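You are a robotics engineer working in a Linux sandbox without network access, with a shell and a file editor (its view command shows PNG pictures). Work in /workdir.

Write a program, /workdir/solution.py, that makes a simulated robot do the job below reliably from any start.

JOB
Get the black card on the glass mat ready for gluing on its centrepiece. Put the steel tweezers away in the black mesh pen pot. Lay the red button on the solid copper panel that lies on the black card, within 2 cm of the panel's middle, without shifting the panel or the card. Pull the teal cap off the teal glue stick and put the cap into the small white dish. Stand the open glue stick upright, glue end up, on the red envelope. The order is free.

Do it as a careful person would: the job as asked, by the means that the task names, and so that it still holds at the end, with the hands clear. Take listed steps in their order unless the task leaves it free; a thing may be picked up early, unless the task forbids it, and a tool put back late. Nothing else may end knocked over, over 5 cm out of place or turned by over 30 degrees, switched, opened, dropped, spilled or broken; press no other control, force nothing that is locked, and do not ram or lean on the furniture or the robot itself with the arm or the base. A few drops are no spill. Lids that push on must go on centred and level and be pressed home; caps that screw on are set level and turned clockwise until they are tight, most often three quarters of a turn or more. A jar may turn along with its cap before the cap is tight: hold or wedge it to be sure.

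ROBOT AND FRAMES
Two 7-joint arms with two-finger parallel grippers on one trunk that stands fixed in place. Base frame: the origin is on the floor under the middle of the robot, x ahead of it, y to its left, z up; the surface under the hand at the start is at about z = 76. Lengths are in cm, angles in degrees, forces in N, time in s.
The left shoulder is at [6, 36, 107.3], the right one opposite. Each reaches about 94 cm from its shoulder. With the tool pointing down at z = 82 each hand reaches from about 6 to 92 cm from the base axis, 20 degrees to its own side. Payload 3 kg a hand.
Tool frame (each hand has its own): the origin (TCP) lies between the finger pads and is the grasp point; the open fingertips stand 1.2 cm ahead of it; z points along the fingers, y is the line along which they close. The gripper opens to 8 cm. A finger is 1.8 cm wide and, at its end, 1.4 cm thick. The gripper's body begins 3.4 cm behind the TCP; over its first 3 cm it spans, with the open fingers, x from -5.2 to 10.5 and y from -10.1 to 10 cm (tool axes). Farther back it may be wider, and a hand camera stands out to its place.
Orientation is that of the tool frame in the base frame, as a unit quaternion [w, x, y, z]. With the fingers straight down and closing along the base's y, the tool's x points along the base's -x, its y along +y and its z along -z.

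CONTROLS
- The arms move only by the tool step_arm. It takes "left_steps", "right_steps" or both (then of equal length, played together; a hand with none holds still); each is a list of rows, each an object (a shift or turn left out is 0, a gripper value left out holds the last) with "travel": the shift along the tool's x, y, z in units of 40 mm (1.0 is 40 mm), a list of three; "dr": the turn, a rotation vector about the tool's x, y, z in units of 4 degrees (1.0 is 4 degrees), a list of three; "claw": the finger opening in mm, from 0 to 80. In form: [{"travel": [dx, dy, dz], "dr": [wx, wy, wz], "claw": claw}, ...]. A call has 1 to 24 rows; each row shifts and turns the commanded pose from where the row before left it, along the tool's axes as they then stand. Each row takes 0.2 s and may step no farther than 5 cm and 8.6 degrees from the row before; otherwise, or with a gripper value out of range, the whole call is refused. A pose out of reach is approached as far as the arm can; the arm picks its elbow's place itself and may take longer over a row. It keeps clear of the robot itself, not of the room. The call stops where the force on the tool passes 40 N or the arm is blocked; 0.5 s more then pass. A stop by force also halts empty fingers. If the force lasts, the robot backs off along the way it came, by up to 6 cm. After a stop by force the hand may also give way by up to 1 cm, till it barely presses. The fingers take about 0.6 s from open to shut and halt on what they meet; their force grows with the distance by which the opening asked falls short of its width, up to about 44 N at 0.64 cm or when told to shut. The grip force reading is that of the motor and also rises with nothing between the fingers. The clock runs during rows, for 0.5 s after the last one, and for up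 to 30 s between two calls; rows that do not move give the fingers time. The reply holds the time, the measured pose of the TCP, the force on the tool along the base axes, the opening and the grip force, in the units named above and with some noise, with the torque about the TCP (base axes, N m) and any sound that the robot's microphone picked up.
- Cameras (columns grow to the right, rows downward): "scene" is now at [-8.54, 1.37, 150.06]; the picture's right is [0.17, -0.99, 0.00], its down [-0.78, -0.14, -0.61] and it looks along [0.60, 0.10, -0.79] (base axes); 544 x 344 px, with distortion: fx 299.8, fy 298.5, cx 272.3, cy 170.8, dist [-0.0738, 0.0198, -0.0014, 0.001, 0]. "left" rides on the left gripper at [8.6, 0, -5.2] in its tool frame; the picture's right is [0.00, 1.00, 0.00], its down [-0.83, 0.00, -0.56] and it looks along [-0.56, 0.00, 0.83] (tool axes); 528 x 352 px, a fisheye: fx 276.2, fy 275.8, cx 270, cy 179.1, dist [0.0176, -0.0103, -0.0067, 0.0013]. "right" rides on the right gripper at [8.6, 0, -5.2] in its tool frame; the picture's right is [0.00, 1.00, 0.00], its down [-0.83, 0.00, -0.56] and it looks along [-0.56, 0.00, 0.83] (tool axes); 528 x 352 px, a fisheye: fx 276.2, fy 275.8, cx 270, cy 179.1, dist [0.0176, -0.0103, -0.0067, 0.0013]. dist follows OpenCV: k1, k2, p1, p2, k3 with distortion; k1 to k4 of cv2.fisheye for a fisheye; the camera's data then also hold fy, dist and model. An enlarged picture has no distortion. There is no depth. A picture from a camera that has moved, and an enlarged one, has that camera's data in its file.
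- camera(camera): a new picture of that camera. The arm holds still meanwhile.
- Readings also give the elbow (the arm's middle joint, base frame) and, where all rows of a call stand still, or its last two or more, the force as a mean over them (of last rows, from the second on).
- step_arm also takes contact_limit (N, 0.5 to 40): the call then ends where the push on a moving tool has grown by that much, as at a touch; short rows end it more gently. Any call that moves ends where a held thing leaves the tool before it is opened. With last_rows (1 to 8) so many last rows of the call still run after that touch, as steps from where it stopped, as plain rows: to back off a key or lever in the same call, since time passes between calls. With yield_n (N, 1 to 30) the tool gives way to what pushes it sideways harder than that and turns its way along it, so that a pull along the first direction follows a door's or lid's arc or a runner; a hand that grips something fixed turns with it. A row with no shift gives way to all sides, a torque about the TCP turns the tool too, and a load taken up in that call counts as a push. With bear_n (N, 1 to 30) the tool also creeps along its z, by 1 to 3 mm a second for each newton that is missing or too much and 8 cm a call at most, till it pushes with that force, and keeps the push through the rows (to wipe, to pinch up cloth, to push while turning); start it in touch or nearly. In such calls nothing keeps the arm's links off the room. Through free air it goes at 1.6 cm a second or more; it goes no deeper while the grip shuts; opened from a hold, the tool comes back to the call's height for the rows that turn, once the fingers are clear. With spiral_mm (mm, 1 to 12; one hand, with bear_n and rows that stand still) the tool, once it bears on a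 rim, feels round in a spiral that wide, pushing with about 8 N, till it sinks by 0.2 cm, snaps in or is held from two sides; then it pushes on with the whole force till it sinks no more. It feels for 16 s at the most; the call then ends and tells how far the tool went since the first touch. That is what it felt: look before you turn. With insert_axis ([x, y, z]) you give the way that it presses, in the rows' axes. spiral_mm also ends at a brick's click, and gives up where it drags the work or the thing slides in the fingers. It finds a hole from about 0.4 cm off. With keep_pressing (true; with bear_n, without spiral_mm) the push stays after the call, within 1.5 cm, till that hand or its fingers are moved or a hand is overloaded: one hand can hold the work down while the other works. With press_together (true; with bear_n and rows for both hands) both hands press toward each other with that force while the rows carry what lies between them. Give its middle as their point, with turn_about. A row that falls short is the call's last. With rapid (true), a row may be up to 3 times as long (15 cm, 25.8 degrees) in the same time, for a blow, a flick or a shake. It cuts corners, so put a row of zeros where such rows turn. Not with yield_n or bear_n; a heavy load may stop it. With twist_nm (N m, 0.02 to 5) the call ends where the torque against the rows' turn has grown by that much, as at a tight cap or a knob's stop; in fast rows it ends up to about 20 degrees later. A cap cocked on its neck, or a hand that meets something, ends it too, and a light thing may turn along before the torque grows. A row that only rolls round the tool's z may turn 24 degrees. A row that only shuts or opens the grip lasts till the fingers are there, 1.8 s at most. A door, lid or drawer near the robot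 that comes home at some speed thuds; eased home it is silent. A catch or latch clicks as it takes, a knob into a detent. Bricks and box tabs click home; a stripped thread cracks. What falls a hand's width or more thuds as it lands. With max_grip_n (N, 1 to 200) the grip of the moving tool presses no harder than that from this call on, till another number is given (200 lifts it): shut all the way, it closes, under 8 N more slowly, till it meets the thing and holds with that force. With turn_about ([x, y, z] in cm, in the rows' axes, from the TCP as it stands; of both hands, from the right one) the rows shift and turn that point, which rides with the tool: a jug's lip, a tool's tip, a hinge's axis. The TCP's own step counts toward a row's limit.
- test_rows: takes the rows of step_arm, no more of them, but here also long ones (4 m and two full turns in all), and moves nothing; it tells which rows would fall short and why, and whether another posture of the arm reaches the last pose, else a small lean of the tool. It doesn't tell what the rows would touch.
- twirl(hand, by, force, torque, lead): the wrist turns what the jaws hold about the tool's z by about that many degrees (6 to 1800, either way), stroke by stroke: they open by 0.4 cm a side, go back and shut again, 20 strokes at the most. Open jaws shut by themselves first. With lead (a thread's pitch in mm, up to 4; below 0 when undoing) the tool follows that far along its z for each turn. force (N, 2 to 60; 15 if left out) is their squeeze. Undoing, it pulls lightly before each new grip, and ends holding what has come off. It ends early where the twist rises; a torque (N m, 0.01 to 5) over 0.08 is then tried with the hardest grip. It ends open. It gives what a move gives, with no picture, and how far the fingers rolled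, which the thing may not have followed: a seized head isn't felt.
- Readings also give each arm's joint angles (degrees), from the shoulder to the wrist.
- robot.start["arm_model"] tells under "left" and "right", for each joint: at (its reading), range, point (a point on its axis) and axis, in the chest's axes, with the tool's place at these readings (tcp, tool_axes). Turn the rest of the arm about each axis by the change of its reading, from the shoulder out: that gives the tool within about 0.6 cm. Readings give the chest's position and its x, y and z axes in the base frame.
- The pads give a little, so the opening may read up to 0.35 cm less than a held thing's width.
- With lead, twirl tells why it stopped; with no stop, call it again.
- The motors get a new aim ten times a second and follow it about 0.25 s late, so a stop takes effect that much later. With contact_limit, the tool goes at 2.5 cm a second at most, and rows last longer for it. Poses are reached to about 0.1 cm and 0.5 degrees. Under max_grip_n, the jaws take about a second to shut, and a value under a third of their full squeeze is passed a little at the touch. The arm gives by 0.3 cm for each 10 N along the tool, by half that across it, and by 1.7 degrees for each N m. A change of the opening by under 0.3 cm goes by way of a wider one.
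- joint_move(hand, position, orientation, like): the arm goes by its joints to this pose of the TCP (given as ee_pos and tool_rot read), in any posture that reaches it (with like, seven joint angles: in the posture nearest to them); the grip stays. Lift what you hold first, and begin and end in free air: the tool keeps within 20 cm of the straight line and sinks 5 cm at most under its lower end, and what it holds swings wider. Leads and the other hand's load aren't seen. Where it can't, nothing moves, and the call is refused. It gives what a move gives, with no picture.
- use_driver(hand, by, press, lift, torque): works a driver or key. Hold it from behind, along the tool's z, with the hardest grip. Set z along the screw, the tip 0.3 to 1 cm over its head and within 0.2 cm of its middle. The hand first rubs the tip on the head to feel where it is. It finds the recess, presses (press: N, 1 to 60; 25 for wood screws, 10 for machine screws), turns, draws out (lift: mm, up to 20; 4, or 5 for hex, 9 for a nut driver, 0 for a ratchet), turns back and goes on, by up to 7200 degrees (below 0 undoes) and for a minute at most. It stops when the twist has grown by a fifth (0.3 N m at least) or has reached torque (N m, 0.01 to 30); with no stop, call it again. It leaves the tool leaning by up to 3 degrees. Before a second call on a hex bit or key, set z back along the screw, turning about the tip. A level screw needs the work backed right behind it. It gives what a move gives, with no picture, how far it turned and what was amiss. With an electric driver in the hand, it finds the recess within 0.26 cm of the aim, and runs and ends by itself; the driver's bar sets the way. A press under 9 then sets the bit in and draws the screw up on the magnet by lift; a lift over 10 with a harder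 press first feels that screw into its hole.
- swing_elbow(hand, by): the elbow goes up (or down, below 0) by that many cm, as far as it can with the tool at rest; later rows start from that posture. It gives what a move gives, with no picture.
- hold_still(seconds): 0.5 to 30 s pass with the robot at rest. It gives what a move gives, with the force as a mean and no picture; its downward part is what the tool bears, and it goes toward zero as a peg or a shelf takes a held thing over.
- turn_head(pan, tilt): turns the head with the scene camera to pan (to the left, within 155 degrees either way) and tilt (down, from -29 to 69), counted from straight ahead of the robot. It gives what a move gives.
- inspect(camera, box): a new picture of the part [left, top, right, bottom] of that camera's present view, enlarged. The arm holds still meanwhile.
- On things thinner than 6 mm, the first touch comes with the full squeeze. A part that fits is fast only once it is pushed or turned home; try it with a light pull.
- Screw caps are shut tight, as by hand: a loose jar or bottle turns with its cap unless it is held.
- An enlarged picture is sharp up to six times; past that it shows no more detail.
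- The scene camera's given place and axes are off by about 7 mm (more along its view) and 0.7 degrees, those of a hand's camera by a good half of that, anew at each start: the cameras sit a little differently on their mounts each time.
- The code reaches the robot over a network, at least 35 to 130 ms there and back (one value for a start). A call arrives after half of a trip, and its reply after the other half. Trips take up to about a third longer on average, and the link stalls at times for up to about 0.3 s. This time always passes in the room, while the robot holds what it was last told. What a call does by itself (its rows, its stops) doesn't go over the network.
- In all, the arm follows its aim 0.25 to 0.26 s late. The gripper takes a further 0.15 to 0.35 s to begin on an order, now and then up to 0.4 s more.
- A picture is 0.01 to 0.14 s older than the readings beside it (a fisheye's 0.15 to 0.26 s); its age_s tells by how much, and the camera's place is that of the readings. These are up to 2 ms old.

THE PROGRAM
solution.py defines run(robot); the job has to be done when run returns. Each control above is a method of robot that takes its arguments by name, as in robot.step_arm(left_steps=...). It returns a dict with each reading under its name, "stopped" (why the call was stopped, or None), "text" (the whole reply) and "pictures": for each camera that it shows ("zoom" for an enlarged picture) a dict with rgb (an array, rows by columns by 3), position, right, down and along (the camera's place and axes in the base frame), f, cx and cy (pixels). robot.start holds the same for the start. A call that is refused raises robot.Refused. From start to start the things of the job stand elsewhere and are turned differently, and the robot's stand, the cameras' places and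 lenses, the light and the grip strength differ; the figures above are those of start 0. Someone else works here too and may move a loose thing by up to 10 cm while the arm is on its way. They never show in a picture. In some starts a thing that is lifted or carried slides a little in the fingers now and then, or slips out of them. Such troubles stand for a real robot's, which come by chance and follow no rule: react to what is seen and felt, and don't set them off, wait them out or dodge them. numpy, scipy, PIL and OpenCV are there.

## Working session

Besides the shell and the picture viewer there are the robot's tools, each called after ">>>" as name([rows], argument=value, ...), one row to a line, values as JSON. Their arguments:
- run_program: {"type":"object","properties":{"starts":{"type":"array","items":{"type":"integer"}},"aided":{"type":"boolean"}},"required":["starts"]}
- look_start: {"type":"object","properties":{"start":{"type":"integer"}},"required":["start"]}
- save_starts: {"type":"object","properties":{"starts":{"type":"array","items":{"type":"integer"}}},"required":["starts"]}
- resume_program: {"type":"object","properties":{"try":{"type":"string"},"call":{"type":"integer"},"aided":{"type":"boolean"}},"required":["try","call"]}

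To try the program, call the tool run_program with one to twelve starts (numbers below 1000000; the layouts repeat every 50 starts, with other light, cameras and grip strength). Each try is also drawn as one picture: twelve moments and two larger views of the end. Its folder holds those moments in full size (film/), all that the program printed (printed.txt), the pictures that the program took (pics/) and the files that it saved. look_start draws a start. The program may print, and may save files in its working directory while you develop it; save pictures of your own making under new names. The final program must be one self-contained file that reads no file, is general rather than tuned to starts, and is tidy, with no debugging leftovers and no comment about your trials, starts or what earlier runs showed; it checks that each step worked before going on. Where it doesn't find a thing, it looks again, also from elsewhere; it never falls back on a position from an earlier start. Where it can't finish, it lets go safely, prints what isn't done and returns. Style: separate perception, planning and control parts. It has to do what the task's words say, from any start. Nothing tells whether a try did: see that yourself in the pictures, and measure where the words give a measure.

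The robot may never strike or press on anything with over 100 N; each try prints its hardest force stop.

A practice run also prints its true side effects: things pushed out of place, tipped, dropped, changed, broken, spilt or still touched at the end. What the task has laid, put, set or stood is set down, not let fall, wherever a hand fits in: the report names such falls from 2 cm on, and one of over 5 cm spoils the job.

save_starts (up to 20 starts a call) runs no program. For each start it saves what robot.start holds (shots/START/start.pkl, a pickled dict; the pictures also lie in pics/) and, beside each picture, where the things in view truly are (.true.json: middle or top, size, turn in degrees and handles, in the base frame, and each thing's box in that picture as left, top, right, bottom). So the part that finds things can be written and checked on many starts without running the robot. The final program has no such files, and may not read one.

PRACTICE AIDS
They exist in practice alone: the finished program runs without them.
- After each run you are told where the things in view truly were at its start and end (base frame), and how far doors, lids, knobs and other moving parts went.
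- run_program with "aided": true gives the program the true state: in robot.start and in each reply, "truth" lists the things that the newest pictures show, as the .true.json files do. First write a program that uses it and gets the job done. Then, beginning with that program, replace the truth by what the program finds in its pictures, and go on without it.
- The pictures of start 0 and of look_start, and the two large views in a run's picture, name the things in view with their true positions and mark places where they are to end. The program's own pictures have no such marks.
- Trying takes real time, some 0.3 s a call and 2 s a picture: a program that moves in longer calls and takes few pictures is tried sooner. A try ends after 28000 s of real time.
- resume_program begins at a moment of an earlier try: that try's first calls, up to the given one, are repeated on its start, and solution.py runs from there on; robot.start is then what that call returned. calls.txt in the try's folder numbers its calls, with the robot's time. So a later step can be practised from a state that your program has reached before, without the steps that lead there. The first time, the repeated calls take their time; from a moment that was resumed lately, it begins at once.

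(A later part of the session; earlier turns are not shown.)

```bash
cd /workdir && cat src/e_job.py
```

```text
# ======================================================================================
# The job
# ======================================================================================

GOALS = {'button': 'the button on the middle of the copper panel',
         'tweezers': 'the tweezers in the pen pot',
         'stick': 'the open glue stick upright on the envelope',
         'cap': 'the cap in the dish'}
PLACES = {'button': 'panel', 'tweezers': 'pot', 'stick': 'envelope', 'cap': 'dish'}
ROLLING = {'stick', 'cap'}
MOST_PICKS = 7  # tries to pick one thing up
PATIENCE = 4    # setbacks in a row before a load is put aside


def has_moved(before, now, tolerance):
    turned = apart(before.pose, now.pose)[1] if now.lying else 0.0
    pens = max((np.abs(np.subtract(a, b)).max() for a, b in zip(before.pens, now.pens)), default=0.0)
    return level_distance(before.at, now.at) > tolerance or turned > (20.0 if now.name == 'cap' else 8.0) or pens > 1.5


def is_done(name, things):
    thing, place = things.get(name), things.get(PLACES[name])
    if thing is None or place is None:
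        return False
    if name == 'stick':
        offset = np.abs(carry(inverse(place.pose), thing.at[None])[0, :2])
        return thing.upright and not thing.capped and (offset < np.array(ENVELOPE_SIZE) / 2 - STICK_RADIUS).all()
    tolerance = {'button': 1.5, 'tweezers': POT_RADIUS, 'cap': DISH_RADIUS - CAP_RADIUS}[name]
    return level_distance(thing.at, place.at) < tolerance


class Job:
    def __init__(self, robot):
        self.robot = robot
        readings = dict(robot.start)
        self.left, self.right = self.arms = [Arm(robot, side, readings) for side in ('left', 'right')]
        self.eyes = Eyes(robot, self.arms)
        self.things = {}
        self.fallen = {}  # what has slipped and not been set down since, as it was held last
        self.unsure = set()  # what the last survey did not show clearly
        self.setbacks = 0  # in a row
        self.dead_ends = {arm: [] for arm in self.arms}  # postures that an arm did not get to, or saw nothing from
        self.chance = np.random.default_rng(0)

    # ---- Getting an arm somewhere ----------------------------------------------------

    def other(self, arm):
        return self.left if arm is self.right else self.right

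    def room(self, arm, gap=None, skip=None, into=None, mate=None, close_by=False):
        """mate: a posture of the other arm, if not its present one; close_by: the hands work together."""
        things = [thing for name, thing in self.things.items() if name != skip]
        other = self.other(arm)
        balls = other.model.all_balls(other.posture if mate is None else mate)
        return Room(things, arm.model, gap or arm.gap, arm.load, balls, not close_by, into)

    def room_alone(self, arm, **options):
        return self.room(arm, mate=self.other(arm).model.parked, **options)

    def travel(self, arm, posture):
        """To a posture by the joints, or else straight to its pose. Returns whether there was a way."""
        route = plan_swing(self.room(arm), arm.posture, posture)
        if route is not None and all(arm.swing(via) for via in route):
            return True
        glide = plan_glide(self.room(arm), arm.posture, arm.model.poses(posture[None])[0])
        if glide is None or np.abs(glide[1] - posture).max() > 45:
            return False
        arm.move(*glide[0])
        return True

    def swing(self, arm, posture):
        """Travels to a posture; the other arm makes way if need be."""
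        mate = self.other(arm)
        if not (self.travel(arm, posture) or self.travel(mate, mate.model.parked) and self.travel(arm, posture)):
            raise Setback(f'no clear way for the {arm.side} arm')

    def park(self, arm):
        """To its own side, where it is in no way and hides nothing."""
        if np.abs(arm.model.parked - arm.posture).max() > 8:
            self.swing(arm, arm.model.parked)

    def can_follow(self, room, posture, poses, tolerance=0.0):
        postures, followed = room.model.follow(posture[None], path_through(poses, piece_counts(poses))[None])
        return followed[0] and room.slack(postures[0]).min() >= -tolerance

    def go_to(self, arm, poses, postures, room):
        """To the first of the poses, in a posture from which the rest can be followed."""
        mate = self.other(arm)
        if mate.load is None or self.room(arm).arm_slack(postures).min() < 0:
            self.park(mate)
        self.dead_ends[arm].append(postures[0])  # until the arm has got there
        gently = arm.load is not None or np.abs(postures[0] - arm.posture).max() < 25
        glide = plan_glide(self.room(arm), arm.posture, poses[0]) if gently else None
        if (glide and arm.model.strain(glide[1]) < arm.model.strain(postures[0]) + 1.0
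                and self.can_follow(room, glide[1], poses)):
            arm.move(*glide[0])
        else:
            self.swing(arm, postures[0])
            if apart(arm.aim, poses[0])[0] > 0.3:
                arm.move(poses[0])
        self.dead_ends[arm].pop()

    def vary(self, arm, posture):
        """An extra cost, so that what has failed is tried in another way."""
        failures = sum(np.abs(posture - dead_end).max() < 25 for dead_end in self.dead_ends[arm])
        return 2.0 * failures + self.chance.uniform(0, 0.4 * self.setbacks)

    def choose(self, arms, reaches, **room_options):
        """The best arm and reach, with the room that was assumed. arms gives each arm's extra cost."""
        options = []
        for arm, extra in arms.items():
            room = self.room_alone(arm, **room_options)
            rated = rate(reaches, room)[:40]
            if rated:
                in_the_way = self.room(arm).arm_slack(np.array([reach.postures[0] for reach in rated])) < 0
                for reach, crossed in zip(rated, in_the_way):
                    travel = np.abs(reach.postures[0] - arm.posture).max() / 300 + 0.5 * crossed
                    options.append((reach.cost + travel + extra + self.vary(arm, reach.postures[0]), arm, reach, room))
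        if not options:
            raise Setback('no way to reach it clear of other things')
        return min(options, key=lambda option: option[0])[1:]

    def retreat(self, arm, start, length=7.0):
        arm.move(start, plan_retreat(self.room(arm), arm.posture, start, length), step=1.5)

    def back_off(self, arm, opening):
        """Lets go and takes the hand away without touching what it held."""
        arm.open(opening)
        self.retreat(arm, backed(arm.aim, 5.0))

    # ---- Looking ---------------------------------------------------------------------

    def tour(self, arms, kind):
        """Pictures of the desk from the lookouts."""
        if not self.things:
            for arm in self.arms:
                arm.move(lifted(arm.aim, TRAVEL_HEIGHT - arm.aim[2, 3]))  # at first, they may be between the lamps
        views = []
        for arm in arms:
            self.park(self.other(arm))
            if arm.load is None:
                arm.open(8.0)
            for posture, strain in zip(*arm.model.solve(np.array(lookouts(arm.model.sign, kind)))):
                if np.isfinite(strain) and self.room(arm).slack(posture[None])[0] > 0 and self.travel(arm, posture):
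                    views.append(self.eyes.take(arm))
        return views

    def survey(self):
        """Finds everything anew; for what is missing it looks from elsewhere too."""
        arms = [arm for arm in self.arms if arm.load is None] or self.arms
        held = {arm.load.name: arm.load for arm in self.arms if arm.load}
        views, missing = [], set()
        for effort in ('usual', 'elsewhere', 'ends', 'guess'):
            strays = (missing | set(self.fallen)) & ROLLING
            if effort == 'ends' and not missing & ROLLING:
                continue
            if effort != 'guess':
                views += self.tour(arms, effort)
            believed, known = {**self.fallen, **self.things}, self.eyes.calibrate(views)
            found = self.eyes.survey(views, believed, held, strays, effort == 'guess') if known else {}
            missing = (set(GOALS) | set(PLACES.values())) - set(found) - set(held)
            stick = found.get('stick') or held.get('stick')
            if stick is None or stick.capped:
                missing.discard('cap')
            self.things.update(found)
            if effort != 'guess':
                self.unsure = missing
            if not missing:
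                break
        for name in missing:
            print(f'the {name} is nowhere to be seen')
            self.things.pop(name, None)

    def look_again(self, arm, name):
        """Updates the named thing and what stands near it; returns whether it was seen."""
        seen = self.eyes.close_look(arm, name, self.things)
        self.things.update(seen)
        return name in seen

    def home_in(self, name, arms, make_reaches, prepare=None, **room_options):
        """Goes along a reach up to its last but one pose, looking at the named thing on the way.

        The reach follows small corrections; where the thing has been moved, it is planned anew.
        Returns the arm and the last pose.
        """
        for attempt in range(5):
            if name not in self.things:
                raise LostSight(f'the {name} has not been found')
            arm, reach, room = self.choose(arms, make_reaches(self.things[name]), **room_options)
            poses, planned = reach.poses, self.things[name]
            if prepare:
                prepare(arm)
            self.go_to(arm, poses, reach.postures, room)
            for stage in range(len(poses) - 1):
                seen = self.look_again(arm, name)
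                if not seen and stage == 0:
                    self.dead_ends[arm].append(arm.posture)
                    if self.setbacks < 3 or name in self.unsure:
                        raise LostSight(f'the {name} is not in sight')
                doubtful = not seen and attempt < 2  # if it is there each time from afar, glare or fingers hide it
                now = self.things[name]
                change = now.pose @ inverse(planned.pose) if now.lying else shift(now.at - planned.at)
                ahead = [arm.aim] + [change @ pose for pose in poses[stage + 1:]]
                clear = self.can_follow(self.room(arm, **room_options), arm.posture, ahead, 0.3)
                if doubtful or has_moved(planned, now, 1.0 + 0.25 * attempt) or not clear:
                    print(f'things have changed on the way to the {name}; planning anew')
                    if stage:
                        arm.move(came_from)
                    break
                if len(ahead) == 2:
                    return arm, ahead[-1]
                came_from = arm.aim
                if arm.creep(ahead[1], limit=5.0):
                    arm.move(came_from)
                    raise Setback(f'touched something on the way to the {name}')
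        raise Setback(f'could not get lined up with the {name}')

    # ---- Picking up and setting down -------------------------------------------------

    def trouble_ahead(self, arm, thing):
        """The cost of putting the stick or the tweezers in their place, if this arm picks them up."""
        name, place = thing.name, self.things[PLACES[thing.name]]
        if name not in ('stick', 'tweezers'):
            return 0.0
        last = self.other(arm) if name == 'tweezers' or thing.capped and thing.upright else arm
        room = self.room_alone(last, gap=WIDTH[name][1], skip=name, into=place.name)
        rated = rate(ways_to_place(Thing(name, inverse(last_grip(name))), place), room)
        return rated[0].cost if rated else 10.0

    def kind_of_grip(self, name):
        """The opening and what makes the grips: the usual ones, or for a tight place narrower or slanted ones."""
        for wider, slant in ((0.0, False), (-0.9, False), (0.9, True)):
            opening = OPENING[name] + wider
            rooms = [self.room_alone(arm, gap=opening, skip=name, into='dish') for arm in self.arms]
            grips = partial(grips_on, opening=opening, mat=self.things['mat'], slant_in=rooms[0] if slant else None)
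            if any(rate(grips(self.things[name]), room) for room in rooms):
                return opening, grips
        raise Setback(f'no room for the fingers around the {name}')

    def barely_holds(self, arm):
        """Whether the capped stick has slid down to the fingertips' corners, which then sink deeper into it."""
        return arm.load.capped and arm.gap < arm.width - 0.03 and self.eyes.hangs_low(arm)

    @staticmethod
    def tip_over(arm, opening):
        """Tweezers that feel too thin stand on edge; a finger's push at their top lays them flat."""
        arm.open(opening)
        start = lifted(arm.aim, 0.8)
        arm.move(start)
        arm.creep(start @ shift((opening / 2 + 1.0) * Y))
        arm.move(start)

    def pick(self, name):
        arms = {arm: self.trouble_ahead(arm, self.things[name]) for arm in self.arms}
        opening, grips = self.kind_of_grip(name)
        arm, grip = self.home_in(name, arms, grips, lambda arm: arm.open(opening), gap=opening, skip=name, into='dish')
        thing = squared(self.things[name], grip)
        if name in ('button', 'tweezers'):
            in_place = not arm.creep(lifted(grip, 0.8)) and arm.feel_down(1.6) and arm.pose[2, 3] < grip[2, 3] + 0.7
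            thing = replace(thing, pose=lifted(thing.pose, arm.pose[2, 3] - grip[2, 3]))
        else:
            in_place = not arm.creep(grip)
        if not (in_place and arm.grip(thing, *WIDTH[name])):
            if in_place and name == 'tweezers':
                self.tip_over(arm, opening)
            self.back_off(arm, opening)
            raise LostSight(f'missed the {name}')
        del self.things[name]
        self.retreat(arm, lifted(arm.aim, 0.6), min(HOVER[name], 7.0))
        if self.barely_holds(arm):
            self.let_go(arm)
            raise Setback(f'the {name} slid in the fingers')
        print(f'holding the {name}')

    def set_down(self, arm, pose):
        """Lowers the load until it rests, near the expected pose, and lets go."""
        name = arm.load.name
        touched = arm.creep(lifted(pose, 0.9), limit=2.5, step=0.25) or arm.feel_down(2.4)
        if not touched or arm.pose[2, 3] - pose[2, 3] > MOST_SLIDE - 0.2:
            arm.move(lifted(arm.aim, 14.0 if name == 'tweezers' else 3.0), step=1.5)
            raise Setback(f'the {name} did not come to rest at the right height')
        if name == 'button':
            arm.move(lifted(arm.aim, 0.2))  # so that the opening fingers do not drag the panel
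        self.things[name] = arm.held()
        self.fallen.pop(name, None)
        self.back_off(arm, arm.width + RELEASE[name])
        if not self.look_again(arm, name):
            raise LostSight(f'the {name} is not where it was set down')
        print(f'set the {name} down')

    def put_in_place(self, arm):
        name = PLACES[arm.load.name]
        _, pose = self.home_in(name, {arm: 0.0}, lambda place: ways_to_place(arm.load, place),
                               gap=arm.width + RELEASE[arm.load.name], into=name)
        self.set_down(arm, pose)

    def put_aside(self, arm):
        """Sets the load down on a bare part of the desk."""
        rooms = [Room(self.things.values(), hand.model, OPENING[arm.load.name]) for hand in self.arms]
        _, reach, room = self.choose({arm: 0.0}, ways_aside(arm.load, self.things, rooms))
        self.go_to(arm, reach.poses, reach.postures, room)
        arm.creep(reach.poses[1])
        self.set_down(arm, reach.poses[2])

    # ---- Work for two hands ----------------------------------------------------------

    def meet(self, holder):
        """Brings the other hand to grip what the holder has. Returns that hand."""
        taker, name = self.other(holder), holder.load.name
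        pairs = meetings(holder.load, taker.model.sign, self.things)
        holder_room = self.room_alone(holder)
        firsts = {reach.tag: reach for reach in rate([pair[0] for pair in pairs], holder_room)}
        seconds = rate([pair[1] for pair in pairs if pair[1].tag in firsts], self.room_alone(taker, gap=OPENING[name]))
        options = [(firsts[second.tag], second) for second in seconds]
        options.sort(key=lambda pair: pair[0].cost + pair[1].cost + self.vary(holder, pair[0].postures[-1]))
        for first, second in options:
            if self.room(taker, mate=first.postures[-1], close_by=True).arm_slack(second.postures).min() >= 0:
                break
        else:
            raise Setback('no room for the hands to meet')
        self.go_to(holder, first.poses[::-1], first.postures[::-1], holder_room)
        if self.barely_holds(holder):
            self.put_aside(holder)
            raise Setback(f'the {name} slid in the fingers')
        taker.open(OPENING[name])
        far = backed(second.poses[0], 6)
        if not self.travel(taker, taker.model.converge(second.postures[:1], far[None], 6)[0][0]):
            raise Setback(f'no clear way for the {taker.side} arm')
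        in_thing = inverse(first.poses[-1] @ holder.load.pose) @ second.poses[-1]
        taker.move(second.poses[0])
        holder.load = self.eyes.look_at_load(holder, taker)
        grip = holder.pose @ holder.load.pose @ in_thing
        if taker.creep(backed(grip, 4.0)) or taker.creep(grip) or not taker.grip(holder.held(), *WIDTH[name]):
            taker.open(OPENING[name])
            taker.move(backed(taker.aim, 12.0), step=1.5)
            raise Setback(f'the {taker.side} hand did not get hold of the {name}')
        return taker

    def hand_over_tweezers(self, holder):
        self.meet(holder)
        holder.open(3.0)
        holder.move(backed(holder.aim, 9.0), step=1.5)

    def pull_cap(self, holder):
        """The other hand takes the stick's body, and the holder draws the cap off."""
        taker = self.meet(holder)
        stick, whole = taker.held(), holder.load
        cap = Thing('cap', inverse(holder.pose) @ stick.pose @ shift((STICK_SHOULDER + CAP_LENGTH / 2) * Z))
        holder.load, holder.heard, axis = None, '', stick.pose[:3, 2]
        try:
            holder.move(shift(1.0 * axis) @ holder.aim, step=0.2)
            holder.move(shift((PULL - 1.0) * axis) @ holder.aim, step=0.6)
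        except Setback:
            if 'pop' not in holder.heard:
                holder.open(OPENING['stick'])
                holder.move(backed(holder.aim, 9.0), step=1.5)
                raise
        holder.move(backed(holder.aim, 6.0), step=1.5)
        parted = 'pop' in holder.heard or holder.gripping and taker.gripping
        holder.load, taker.load.capped = cap if parted else whole, not parted
        holder.check_load()
        taker.check_load()
        print('pulled the cap off')

    # ---- The whole -------------------------------------------------------------------

    def carry_on(self, arm):
        """The next step for what this hand holds."""
        load = arm.load
        if self.setbacks >= PATIENCE + 3:
            self.let_go(arm)
        elif self.setbacks >= PATIENCE or not can_stand(load):
            self.put_aside(arm)
        elif load.name == 'tweezers' and load.pose[2, 0] > -0.8:
            self.hand_over_tweezers(arm)
        elif load.capped and inverse(load.pose)[2, 3] > STICK_SHOULDER:
            self.pull_cap(arm)
        else:
            self.put_in_place(arm)

    def wants_work(self, name):
        """Whether a thing has yet to be put in its place; what fell there by chance is set down properly."""
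        if name not in self.things or PLACES[name] not in self.things:
            return False
        return not is_done(name, self.things) or name in self.fallen or self.things[name].lying

    def note_slip(self, thing):
        """Tweezers that hung over the pot's mouth are in the pot, unless they are seen elsewhere."""
        pot = self.things.get('pot')
        if thing.name == 'tweezers' and not thing.lying and pot and level_distance(thing.at, pot.at) < POT_RADIUS:
            fall = thing.at[2] - pot.at[2] - TWEEZERS_LENGTH / 2
            self.things['tweezers'] = replace(thing, pose=lifted(thing.pose, -fall))
        elif thing.name != 'tweezers':
            self.fallen[thing.name] = thing

    def let_go(self, arm):
        """Lowers the load where it is until it rests, and opens the hand."""
        arm.creep(lifted(arm.aim, DESK - arm.aim[2, 3]), limit=2.5)
        self.things[arm.load.name] = arm.held()
        self.back_off(arm, arm.width + RELEASE[arm.load.name])

    def finish(self):
        """Empties the hands, takes them out of the way and tells how the job stands."""
        for step in (self.put_aside, self.let_go, self.park):
            for arm in self.arms:
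                if arm.load or step == self.park:
                    try:
                        step(arm)
                    except Setback as setback:
                        print(f'setback: {setback}')
        for name, goal in GOALS.items():
            print(f'{"done" if is_done(name, self.things) else "NOT done"}: {goal}')

    def work(self):
        picks = dict.fromkeys(GOALS, 0)
        stale, checked = True, False
        while self.setbacks < 3 * PATIENCE:
            holding = [arm for arm in self.arms if arm.load]
            todo = [name for name in GOALS if self.wants_work(name) and picks[name] < MOST_PICKS]
            todo.sort(key=lambda name: picks[name] // 2)  # the other steps may clear the way for one that is stuck
            try:
                for arm in holding:
                    arm.check_load()
                if stale:
                    self.survey()
                    stale, checked = False, True
                    continue
                elif holding:
                    checked = False
                    self.carry_on(max(holding, key=lambda arm: arm.load.name == 'stick'))
                elif todo:
                    self.setbacks = picks[todo[0]]
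                    picks[todo[0]] += 1
                    checked = False
                    self.pick(todo[0])
                elif not checked:
                    stale = True
                else:
                    break
                self.setbacks = 0
            except Setback as setback:
                print(f'setback: {setback}')
                self.setbacks += 1
                stale = stale or isinstance(setback, LostSight)
                if isinstance(setback, Slip):
                    self.note_slip(setback.thing)


def run(robot):
    job = Job(robot)
    job.work()
    job.finish()
```

```bash
cd /workdir && cat src/d_control.py src/c2_grips.py
```

```text
# ======================================================================================
# Control
# ======================================================================================

def read_pose(readings, side):
    w, x, y, z = readings[side + '_tool_rot']
    pose = shift(readings[side + '_ee_pos'])
    pose[:3, :3] = Rotation.from_quat([x, y, z, w]).as_matrix()
    return pose


class Arm:
    """One arm with its gripper. Both arms share one dict of the latest readings."""

    MAX_ROWS, ROW_LENGTH, ROW_ANGLE = 24, 4.0, 4.0

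    def __init__(self, robot, side, readings):
        self.robot, self.side, self.readings = robot, side, readings
        self.model = ArmModel(robot.start['arm_model'][side], np.array(readings['chest position']))
        self.aim = self.pose  # the commanded pose, from which rows count
        self.load = None      # the held thing, with its pose in the tool frame
        self.width = 0.0      # the opening when it was gripped
        self.heard = ''       # the sounds during this arm's moves

    @property
    def pose(self):
        return read_pose(self.readings, self.side)

    @property
    def posture(self):
        return np.array(self.readings[self.side + '_joint angles'], float)

    @property
    def gap(self):
        return self.readings[self.side + '_finger_gap']

    @property
    def gripping(self):
        return self.gap > 0.4 * self.width

    def _note(self, reply):
        self.readings.update(reply)
        self.heard += str(reply.get('heard', ''))
        if reply['stopped'] or apart(self.pose, self.aim)[0] > 0.8:
            self.aim = self.pose
        self.check_load()
        return reply['stopped']

    def _step(self, rows, **options):
        return self._note(self.robot.step_arm(**{self.side + '_steps': rows}, **options))

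    def check_load(self):
        if self.load is not None and not self.gripping:
            lost, self.load = self.held(), None
            raise Slip(lost)

    def _run(self, goals, step, **options):
        """Goes straight through the goals; returns why it stopped early, or None."""
        poses = [self.aim] + list(goals)
        path = path_through(poses, piece_counts(poses, step, min(7.0, 3.0 * step)))
        for first in range(0, len(path) - 1, self.MAX_ROWS):
            part = path[first:first + self.MAX_ROWS + 1]
            moves = inverse(part[:-1]) @ part[1:]
            turns = Rotation.from_matrix(moves[:, :3, :3]).as_rotvec(degrees=True)
            rows = [{'travel': (move[:3, 3] / self.ROW_LENGTH).tolist(), 'dr': (swing / self.ROW_ANGLE).tolist()}
                    for move, swing in zip(moves, turns)]
            self.aim = part[-1]
            stopped = self._step(rows, **options)
            if stopped:
                return stopped
        return None

    def move(self, *goals, step=2.5):
        """Through free air."""
        stopped = self._run(goals, step)
        distance, angle = apart(self.pose, goals[-1])
        if stopped or distance > 1.0 or angle > 5.0:
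            raise Setback(f'the {self.side} hand did not get there ({stopped})')

    def creep(self, goal, limit=4.0, step=0.5):
        """Slowly; returns whether a touch ended the move."""
        return bool(self._run([goal], step, contact_limit=limit))

    def feel_down(self, depth):
        """Sinks by up to depth; returns whether it met something."""
        return self.creep(shift(-depth * Z) @ self.aim, limit=2.0, step=0.1)

    def swing(self, posture):
        """By the joints, in pieces short enough to keep to the planned way. Returns whether the robot agreed."""
        start = self.posture
        pieces = int(np.ceil((np.abs(posture - start) / [60, 45, 60, 45, 75, 60, 170]).max()))
        for target in np.linspace(start, posture, max(pieces, 1) + 1)[1:]:
            pose = self.model.poses(target[None])[0]
            x, y, z, w = Rotation.from_matrix(pose[:3, :3]).as_quat().tolist()
            try:
                reply = self.robot.joint_move(hand=self.side, position=pose[:3, 3].tolist(),
                                              orientation=[w, x, y, z], like=target.tolist())
            except self.robot.Refused:
                return False
            self.aim = pose
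            if self._note(reply):
                raise Setback(f'the {self.side} arm was stopped ({reply["stopped"]})')
        return True

    def open(self, gap):
        self.load = None
        if abs(self.gap - gap) > 0.25:
            self._step([{'claw': 10.0 * gap}])

    def grip(self, thing, least, most):
        """Shuts on a thing whose width should lie in this range; returns whether it does."""
        self._step([{'claw': 0.0}], max_grip_n=SQUEEZE[thing.name])
        if not least < self.gap < most:
            return False
        self.width = self.gap
        self.load = replace(thing, pose=inverse(self.pose) @ thing.pose)
        self.load.pose[1, 3] -= carry(self.load.pose, thing.balls()[:, :3])[:, 1].mean()  # the fingers centre it
        return True

    def held(self):
        """The held thing, in the base frame."""
        return replace(self.load, pose=self.pose @ self.load.pose)


# ---- Where to put the hand: candidate reaches for each step of the job ----------------

CAP_GRIP_PITCH, CAP_GRIP_HEIGHT = 45.0, 8.5
BODY_GRIP_PITCH, BODY_GRIP_HEIGHT = 20.0, 4.5
HANDLE_GRIP = 5.0  # from the tweezers' middle
PULL = 3.4
MOST_SLIDE = 3.2  # of a load in the fingers
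YAWS = range(0, 360, 15)
HOVER = {'button': 3.0, 'tweezers': 12.0, 'stick': 8.0, 'cap': 11.0}  # how high a thing is carried
OPENING = {'button': 4.2, 'tweezers': 3.4, 'stick': 5.0, 'cap': 4.6}
RELEASE = {'button': 1.8, 'tweezers': 1.0, 'stick': 1.8, 'cap': 1.0}  # by how much the fingers open to let go
WIDTH = {'button': (1.6, 2.4), 'tweezers': (0.6, 1.5), 'stick': (2.0, 2.8), 'cap': (2.0, 3.6)}
SQUEEZE = {'button': 200, 'tweezers': 10, 'stick': 200, 'cap': 200}  # a hard one would shoot slipping tweezers off


def lookouts(sign, kind):
    """Tool poses from which the hand on that side sees the desk: as usual, from elsewhere, or its far end."""
    middle, aside, end = 7 + 15 * sign, 7 + 21 * sign, 4 + 52 * sign
    places = {'usual': [(71, middle, 0), (53, middle, 0), (36, middle, 0), (46, middle, 180)],
              'elsewhere': [(41, aside, -90 * sign), (72, aside, -90 * sign), (58, middle, 180),
                            (72, aside, 90 * sign), (41, aside, 90 * sign)],
              'ends': [(36, end, 0), (54, end, 0), (70, end - 8 * sign, 0), (40, end + 12 * sign, 180)]}[kind]
    height = TRAVEL_HEIGHT - 2 * (kind == 'elsewhere')
    return [shift((x, y, height)) @ turn(Z, yaw) @ POINTING_DOWN for x, y, yaw in places]


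def side_grip(pitch, height):
    """A grip on the stick in its own frame, from -x, with the camera toward the glue end."""
    return frame(height * Z, np.cos(np.radians(pitch)) * X - np.sin(np.radians(pitch)) * Z, Z)


def flat_grip(spot, yaw, lean, roll=0.0):
    """Fingertips on a surface at spot. With lean > 0 the hand leans over toward its camera."""
    pose = turn(Z, yaw) @ POINTING_DOWN @ turn(Y, -lean) @ turn(X, roll)
    toe = np.array([np.clip(lean / 30, -0.62, 0.62), 0, FINGERTIP])
    lowest_corner = np.array([0.9 * np.sign(lean), 0, FINGERTIP])
    pose[:3, 3] = spot - pose[:3, :3] @ toe
    pose[2, 3] = spot[2] - pose[2, :3] @ lowest_corner
    return pose


def from_above(grip, cost):
    return Reach([backed(grip, 14.0), backed(grip, 3.5), grip], cost)


def bearing(direction):
    return np.degrees(np.arctan2(direction[1], direction[0]))


def button_grips(button):
    """The more the hand leans, the less of the thin button its fingers get."""
    return [from_above(flat_grip(button.at, yaw, lean), abs(lean) / 15 + (lean / 12) ** 2)
            for yaw in YAWS for lean in (0, 6, 12, 18, 24, 30, -6, -12, -20, -30, -42)]


def tweezers_grips(tweezers):
    along, under = tweezers.pose[:3, 0], tweezers.at - Z * TWEEZERS_HEIGHT / 2
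    return [from_above(flat_grip(under + along * offset, bearing(along) + about, lean, roll),
                       abs(lean) / 20 + abs(roll) / 3 + about / 90 + cost)
            for about in (0, 180) for lean in (0, 8, 14, 20, 26, 31, -10, -20, -30)
            for offset, cost in ((0, 0.0), (-1.2, 0.4), (-3.0, 4.0), (3.0, 8.0)) for roll in (0, -5, 5)]


def standing_grips(thing):
    """On the upright cap from above, on the capped stick by its cap, on the open stick by its body."""
    if thing.name == 'cap':
        upper_half = shift(thing.at + 0.7 * Z)
        return [from_above(upper_half @ turn(Z, yaw) @ POINTING_DOWN @ turn(Y, lean), abs(lean - 25) / 30)
                for yaw in YAWS for lean in (0, 25, 45)]
    pitch, height = (CAP_GRIP_PITCH, CAP_GRIP_HEIGHT) if thing.capped else (BODY_GRIP_PITCH + 4, BODY_GRIP_HEIGHT)
    return [Reach([lifted(backed(pose, 7), 4), backed(pose, 4.2), pose])
            for yaw in YAWS for pose in [shift(thing.at) @ turn(Z, yaw) @ side_grip(pitch, height)]]


def lying_grips(thing):
    """On the lying stick or cap. A grip in which it cannot be stood up only serves to lay it somewhere better."""
    axis, reaches = thing.pose[:3, 2], []
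    places = [(along, 0.5) for along in (BODY_GRIP_HEIGHT, 5.3, 3.7, 2.3, 1.0, 7.5)]
    if thing.name == 'cap':
        places = [(along, over) for over in (0.5, 1.05) for along in (0.45, 0.1)]
    for (rank, (along, over)), way, lean in itertools.product(enumerate(places), (1, -1), (30, 22, 0, -22, -45)):
        grip = frame(thing.at + along * axis + over * Z, -Z, way * axis) @ turn(Y, -lean)
        stands = can_stand(replace(thing, pose=inverse(grip) @ thing.pose))
        reaches.append(from_above(grip, 0.4 * rank + abs(lean - 22) / 40 + 6 * (not stands)))
    if thing.name == 'cap':
        reaches += [from_above(frame(thing.at + 0.5 * Z, -Z, way * np.cross(axis, Z)) @ turn(Y, -lean), 8.0)
                    for way in (1, -1) for lean in (22, 0, -22)]
    return reaches


def toes(opening):
    """The outer corners of the fingertips in the tool frame."""
    return np.array([(x, side * (opening / 2 + 1.4), FINGERTIP) for x in (-0.9, 0.9) for side in (-1, 1)])


def over_ledge(grip, opening, thing, mat):
    """How far the open fingertips would stand out over the desk's edge, or onto the mat from beside it."""
    corners = carry(grip, toes(opening))
    within = (np.divide(MAT_SIZE, 2) - np.abs(carry(inverse(mat.pose), np.vstack([thing.at, corners]))[:, :2])).min(1)
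    onto_mat = within[1:].max() + 0.5 if within[0] < 0 else 0.0
    return max(0.0, onto_mat, mat.at[0] - DESK_EDGE - corners[:, 0].min()) * (corners[:, 2].min() < MAT + 0.5)


def turn_about(point, angle):
    return shift(point) @ turn(Z, angle) @ shift(-point)


def squared(thing, grip):
    """A lying thing as the closing fingers turn it."""
    if not thing.lying:
        return thing
    axis = thing.pose[:3, 0 if thing.name == 'tweezers' else 2]
    slant = (bearing(grip[:3, 1]) - bearing(axis) + 45) % 90 - 45
    return replace(thing, pose=turn_about(carry(grip, FINGERTIP * Z[None])[0], slant) @ thing.pose)


def slanted(reaches, thing, room):
    """The same grips at a slant to a lying thing, where it has room to be turned square."""
    options, balls = [], thing.balls()
    for reach, slant in itertools.product(reaches, (-42, -22, 22, 42)):
        swing = turn_about(carry(reach.poses[-1], FINGERTIP * Z[None])[0], slant)
        poses = [swing @ pose for pose in reach.poses]
        before, after = (room.distance(carry(pose, balls[:, :3])) - balls[:, 3]
                         for pose in (thing.pose, squared(thing, poses[-1]).pose))
        if after.min() > min(0.0, before.min() - 0.3):
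            options.append(Reach(poses, reach.cost + abs(slant) / 20))
    return options


def grips_on(thing, opening, mat, slant_in=None):
    """Ways to pick a thing up, as reaches through a far look, a near look and the grip.

    slant_in: the room, if the grips are to be at a slant.
    """
    round_grips = standing_grips if thing.upright else lying_grips
    reaches = {'button': button_grips, 'tweezers': tweezers_grips}.get(thing.name, round_grips)(thing)
    if slant_in is not None and thing.lying:
        reaches = slanted(reaches, thing, slant_in)
    return [replace(reach, cost=reach.cost + 3 * over_ledge(reach.poses[-1], opening, thing, mat)) for reach in reaches]


def can_stand(load):
    """Whether a held thing can be put right side up in the grip that the hand has on it."""
    hand = inverse(load.pose)
    if load.name == 'stick':
        return hand[2, 2] < -0.25 and hand[2, 0] > 0 and hand[2, 3] > 3.5
    return load.name != 'cap' or hand[2, 2] < -0.45


def rests(load, lying_too):
    """How a held thing may be set down, as (its pose over a spot at the origin, cost).

    The cap may be let go a little tilted, since it rights itself; the tweezers, with their points on the desk.
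    """
    if load.name == 'button':
        return [(np.eye(4), 0.0)]
    if load.name == 'tweezers':
        points = shift(TWEEZERS_LENGTH / 2 * X)
        return [(shift(Z * TWEEZERS_HEIGHT / 2) @ inverse(points) @ turn(Y, -slope) @ points @ turn(X, roll), slope / 3)
                for slope in (0, 22, 33) for roll in (0, 180)]
    outward = inverse(load.pose)[:3, 2] * [-1, -1, 0] + 1e-6 * X  # from the thing's axis toward the hand
    turns = []
    if can_stand(load):
        tilts = (0, 8, 16) if load.name == 'cap' else (0,)
        turns += [(turn(unit(np.cross(outward, Z)), tilt), tilt / 5) for tilt in tilts]
    if lying_too:
        turns += [(inverse(frame((0, 0, 0), outward, Z)), 5.0)]
    below, options = CAP_LENGTH / 2 * (load.name == 'cap'), []
    for rest, cost in turns:
        height = below * abs(rest[2, 2]) + CAP_RADIUS * np.hypot(rest[2, 0], rest[2, 1])
        middle = carry(rest, load.balls()[:, :3]).mean(0) * [1, 1, 0]
        options.append((shift(height * Z - middle) @ rest, cost))
    return options


def set_downs(load, spots, lying_too=False):
    """Ways to set the held thing on one of the spots, given as (point on the surface, cost)."""
    reaches = []
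    for (spot, cost), (rest, rest_cost), yaw in itertools.product(spots, rests(load, lying_too), YAWS):
        tool = shift(spot) @ turn(Z, yaw) @ rest @ inverse(load.pose)
        look = lifted(tool, HOVER[load.name])
        if load.name == 'stick' and rest[2, 2] > 0.8:
            look = shift(-7 * unit(tool[:3, 2] * [1, 1, 0])) @ look
        reaches.append(Reach([look, lifted(tool, min(MOST_SLIDE, HOVER[load.name] - 1)), tool], cost + rest_cost))
    return reaches


def spots_on(place):
    """Where to set a thing down on the panel, the dish or the envelope, as (point, cost)."""
    if place.name != 'envelope':
        return [(place.at + Z * DISH_FLOOR * (place.name == 'dish'), 0.0)]
    return [(carry(place.pose, np.array([[u, v, 0]]))[0], np.hypot(u, v) / 4)
            for u, v in itertools.product((0, -2.5, 2.5, -4.5, 4.5), (0, -2.2, 2.2))]


def free_spots(things):
    """Bare places on the near part of the desk, as (point, cost)."""
    x, y, _ = things['mat'].at
    spots = np.array([[x - DESK_EDGE + inward, y + across, DESK]
                      for inward in (12, 16, 20) for across in range(-32, 33, 4)])
    free = np.full(len(spots), 12.0)
    for thing in things.values():
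        radius = {'envelope': 8, 'dish': 8, 'pot': 8}.get(thing.name, 4)
        free = np.minimum(free, level_distance(spots, thing.at) - radius)
    costs = (12 - free) / 4 + np.abs(spots[:, 1]) / 30
    return [(spots[i], costs[i]) for i in np.argsort(costs)[:8]]


def ways_aside(load, things, rooms):
    """Ways to set the load on a bare place; a round thing so that an arm in one of the rooms can stand it up."""
    reaches = set_downs(load, free_spots(things), lying_too=True)
    laid = {i: replace(load, pose=reach.poses[-1] @ load.pose) for i, reach in enumerate(reaches)}
    regrips = [replace(min(lying_grips(thing), key=lambda grip: grip.cost), tag=i)
               for i, thing in laid.items() if not thing.upright]
    costs = {i: 10.0 * (not thing.upright) for i, thing in laid.items()}
    for regrip in (regrip for room in rooms for regrip in rate(regrips, room)):
        costs[regrip.tag] = min(costs[regrip.tag], regrip.cost)
    return [replace(reach, cost=reach.cost + costs[i]) for i, reach in enumerate(reaches)]


def ways_into_pot(load, pot):
    """Ways to lower the tweezers point first into the pot, clear of pens and wall, the fingers over the rim."""
    spots = np.array([pot.at + radius * heading(angle) for radius in (0.6, 1.3, 1.9, 2.4) for angle in YAWS])
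    lines = spots[:, None] + Z * np.arange(0.5, 13.5, 0.5)[:, None]
    free = POT_FOOT_RADIUS - 0.1 - level_distance(spots, pot.at)
    for foot, top in pot.pens:
        free = np.minimum(free, distance_to_rod(lines, foot, top).min(1) - PEN_RADIUS)
    chosen = []
    for i in np.argsort(-free):
        if len(chosen) < 4 and all(level_distance(spots[i], spots[j]) > 1.5 for j in chosen):
            chosen.append(i)
    reaches = []
    for i, yaw in itertools.product(chosen, YAWS):
        hanging = frame(spots[i] + Z * (POT_FLOOR + TWEEZERS_LENGTH / 2), heading(yaw), Z)
        tool = hanging @ inverse(load.pose)
        tool = lifted(tool, max(0.0, pot.at[2] + POT_HEIGHT + 0.6 - carry(tool, toes(3.0))[:, 2].min()))
        reaches.append(Reach([lifted(tool, 14.0), lifted(tool, 1.6), tool], 5 * (free.max() - free[i])))
    return reaches


def ways_to_place(load, place):
    return ways_into_pot(load, place) if place.name == 'pot' else set_downs(load, spots_on(place))


def hands_clearance(a, b):
    """Distance between two hands' bodies at these poses."""
    points = carry(inverse(a) @ b, HAND_POINTS)
    return min(np.linalg.norm(points - np.clip(points, low, high), axis=1).min() for low, high in HAND_BOXES)


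def last_grip(name):
    """The grip, in the thing's frame, in which the stick or the tweezers go to their place."""
    return side_grip(BODY_GRIP_PITCH, BODY_GRIP_HEIGHT) if name == 'stick' else frame(HANDLE_GRIP * X, -X, Z)


def second_grips(load):
    """For the other hand: (grip in the held thing's frame, cost), clear of the hand that holds it."""
    holder = inverse(load.pose)
    if load.name == 'stick':
        facing = bearing(holder[:3, 2]) + 180
        return [(turn(Z, facing) @ last_grip('stick'), 0.0)]
    if holder[0, 3] > HANDLE_GRIP - 3.2:
        return []
    grips = [(last_grip('tweezers') @ turn(Z, roll) @ turn(Y, pitch), abs(pitch) / 10 + roll / 600)
             for roll in (0, 180) for pitch in (0, -15, 15)]
    clear = [(grip, cost) for grip, cost in grips
             if min(hands_clearance(holder, backed(grip, back)) for back in (0, 2, 4, 6)) > 1.0]
    return sorted(clear, key=lambda option: option[1])[:2]


def meetings(load, toward, things):
    """Ways for two hands to meet on a held thing: (holder's reach, other hand's reach).

    toward is the side (+1 left, -1 right) from which the other hand comes. The holder's
    reach is the way by which it will leave, backward.
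    """
    holder = inverse(load.pose)
    goal = things['envelope' if load.name == 'stick' else 'pot'].at
    grips, pairs = second_grips(load), []
    for x, y, rise, yaw in itertools.product((36, 44, 52), (-10, 0, 10, 20), (3, 9, 15), (0, -25, 25, -50, 50)):
        spot = np.array([x, y, MAT + rise])
        if level_distance(spot, things['panel'].at) < 13:
            continue
        cost = rise / 12 + abs(yaw) / 100 + level_distance(spot, goal) / 60
        if load.name == 'stick':
            facing = bearing(holder[:3, 2])
            places = [shift(spot) @ turn(Z, 90 * toward + yaw - facing)]
        else:
            places = [shift(spot + 6 * Z) @ turn(Z, 90 * toward + yaw) @ turn(Y, -slope) for slope in (30, 50)]
        for place, (grip, grip_cost) in itertools.product(places, grips):
            first, second = place @ holder, place @ grip
            leave = lifted(first, PULL) if load.name == 'stick' else backed(first, 3.0)
            pairs.append((Reach([backed(leave, 6), leave, first], cost, len(pairs)),
                          Reach([backed(second, 7), backed(second, 3.5), second], cost + grip_cost, len(pairs))))
    return pairs
```

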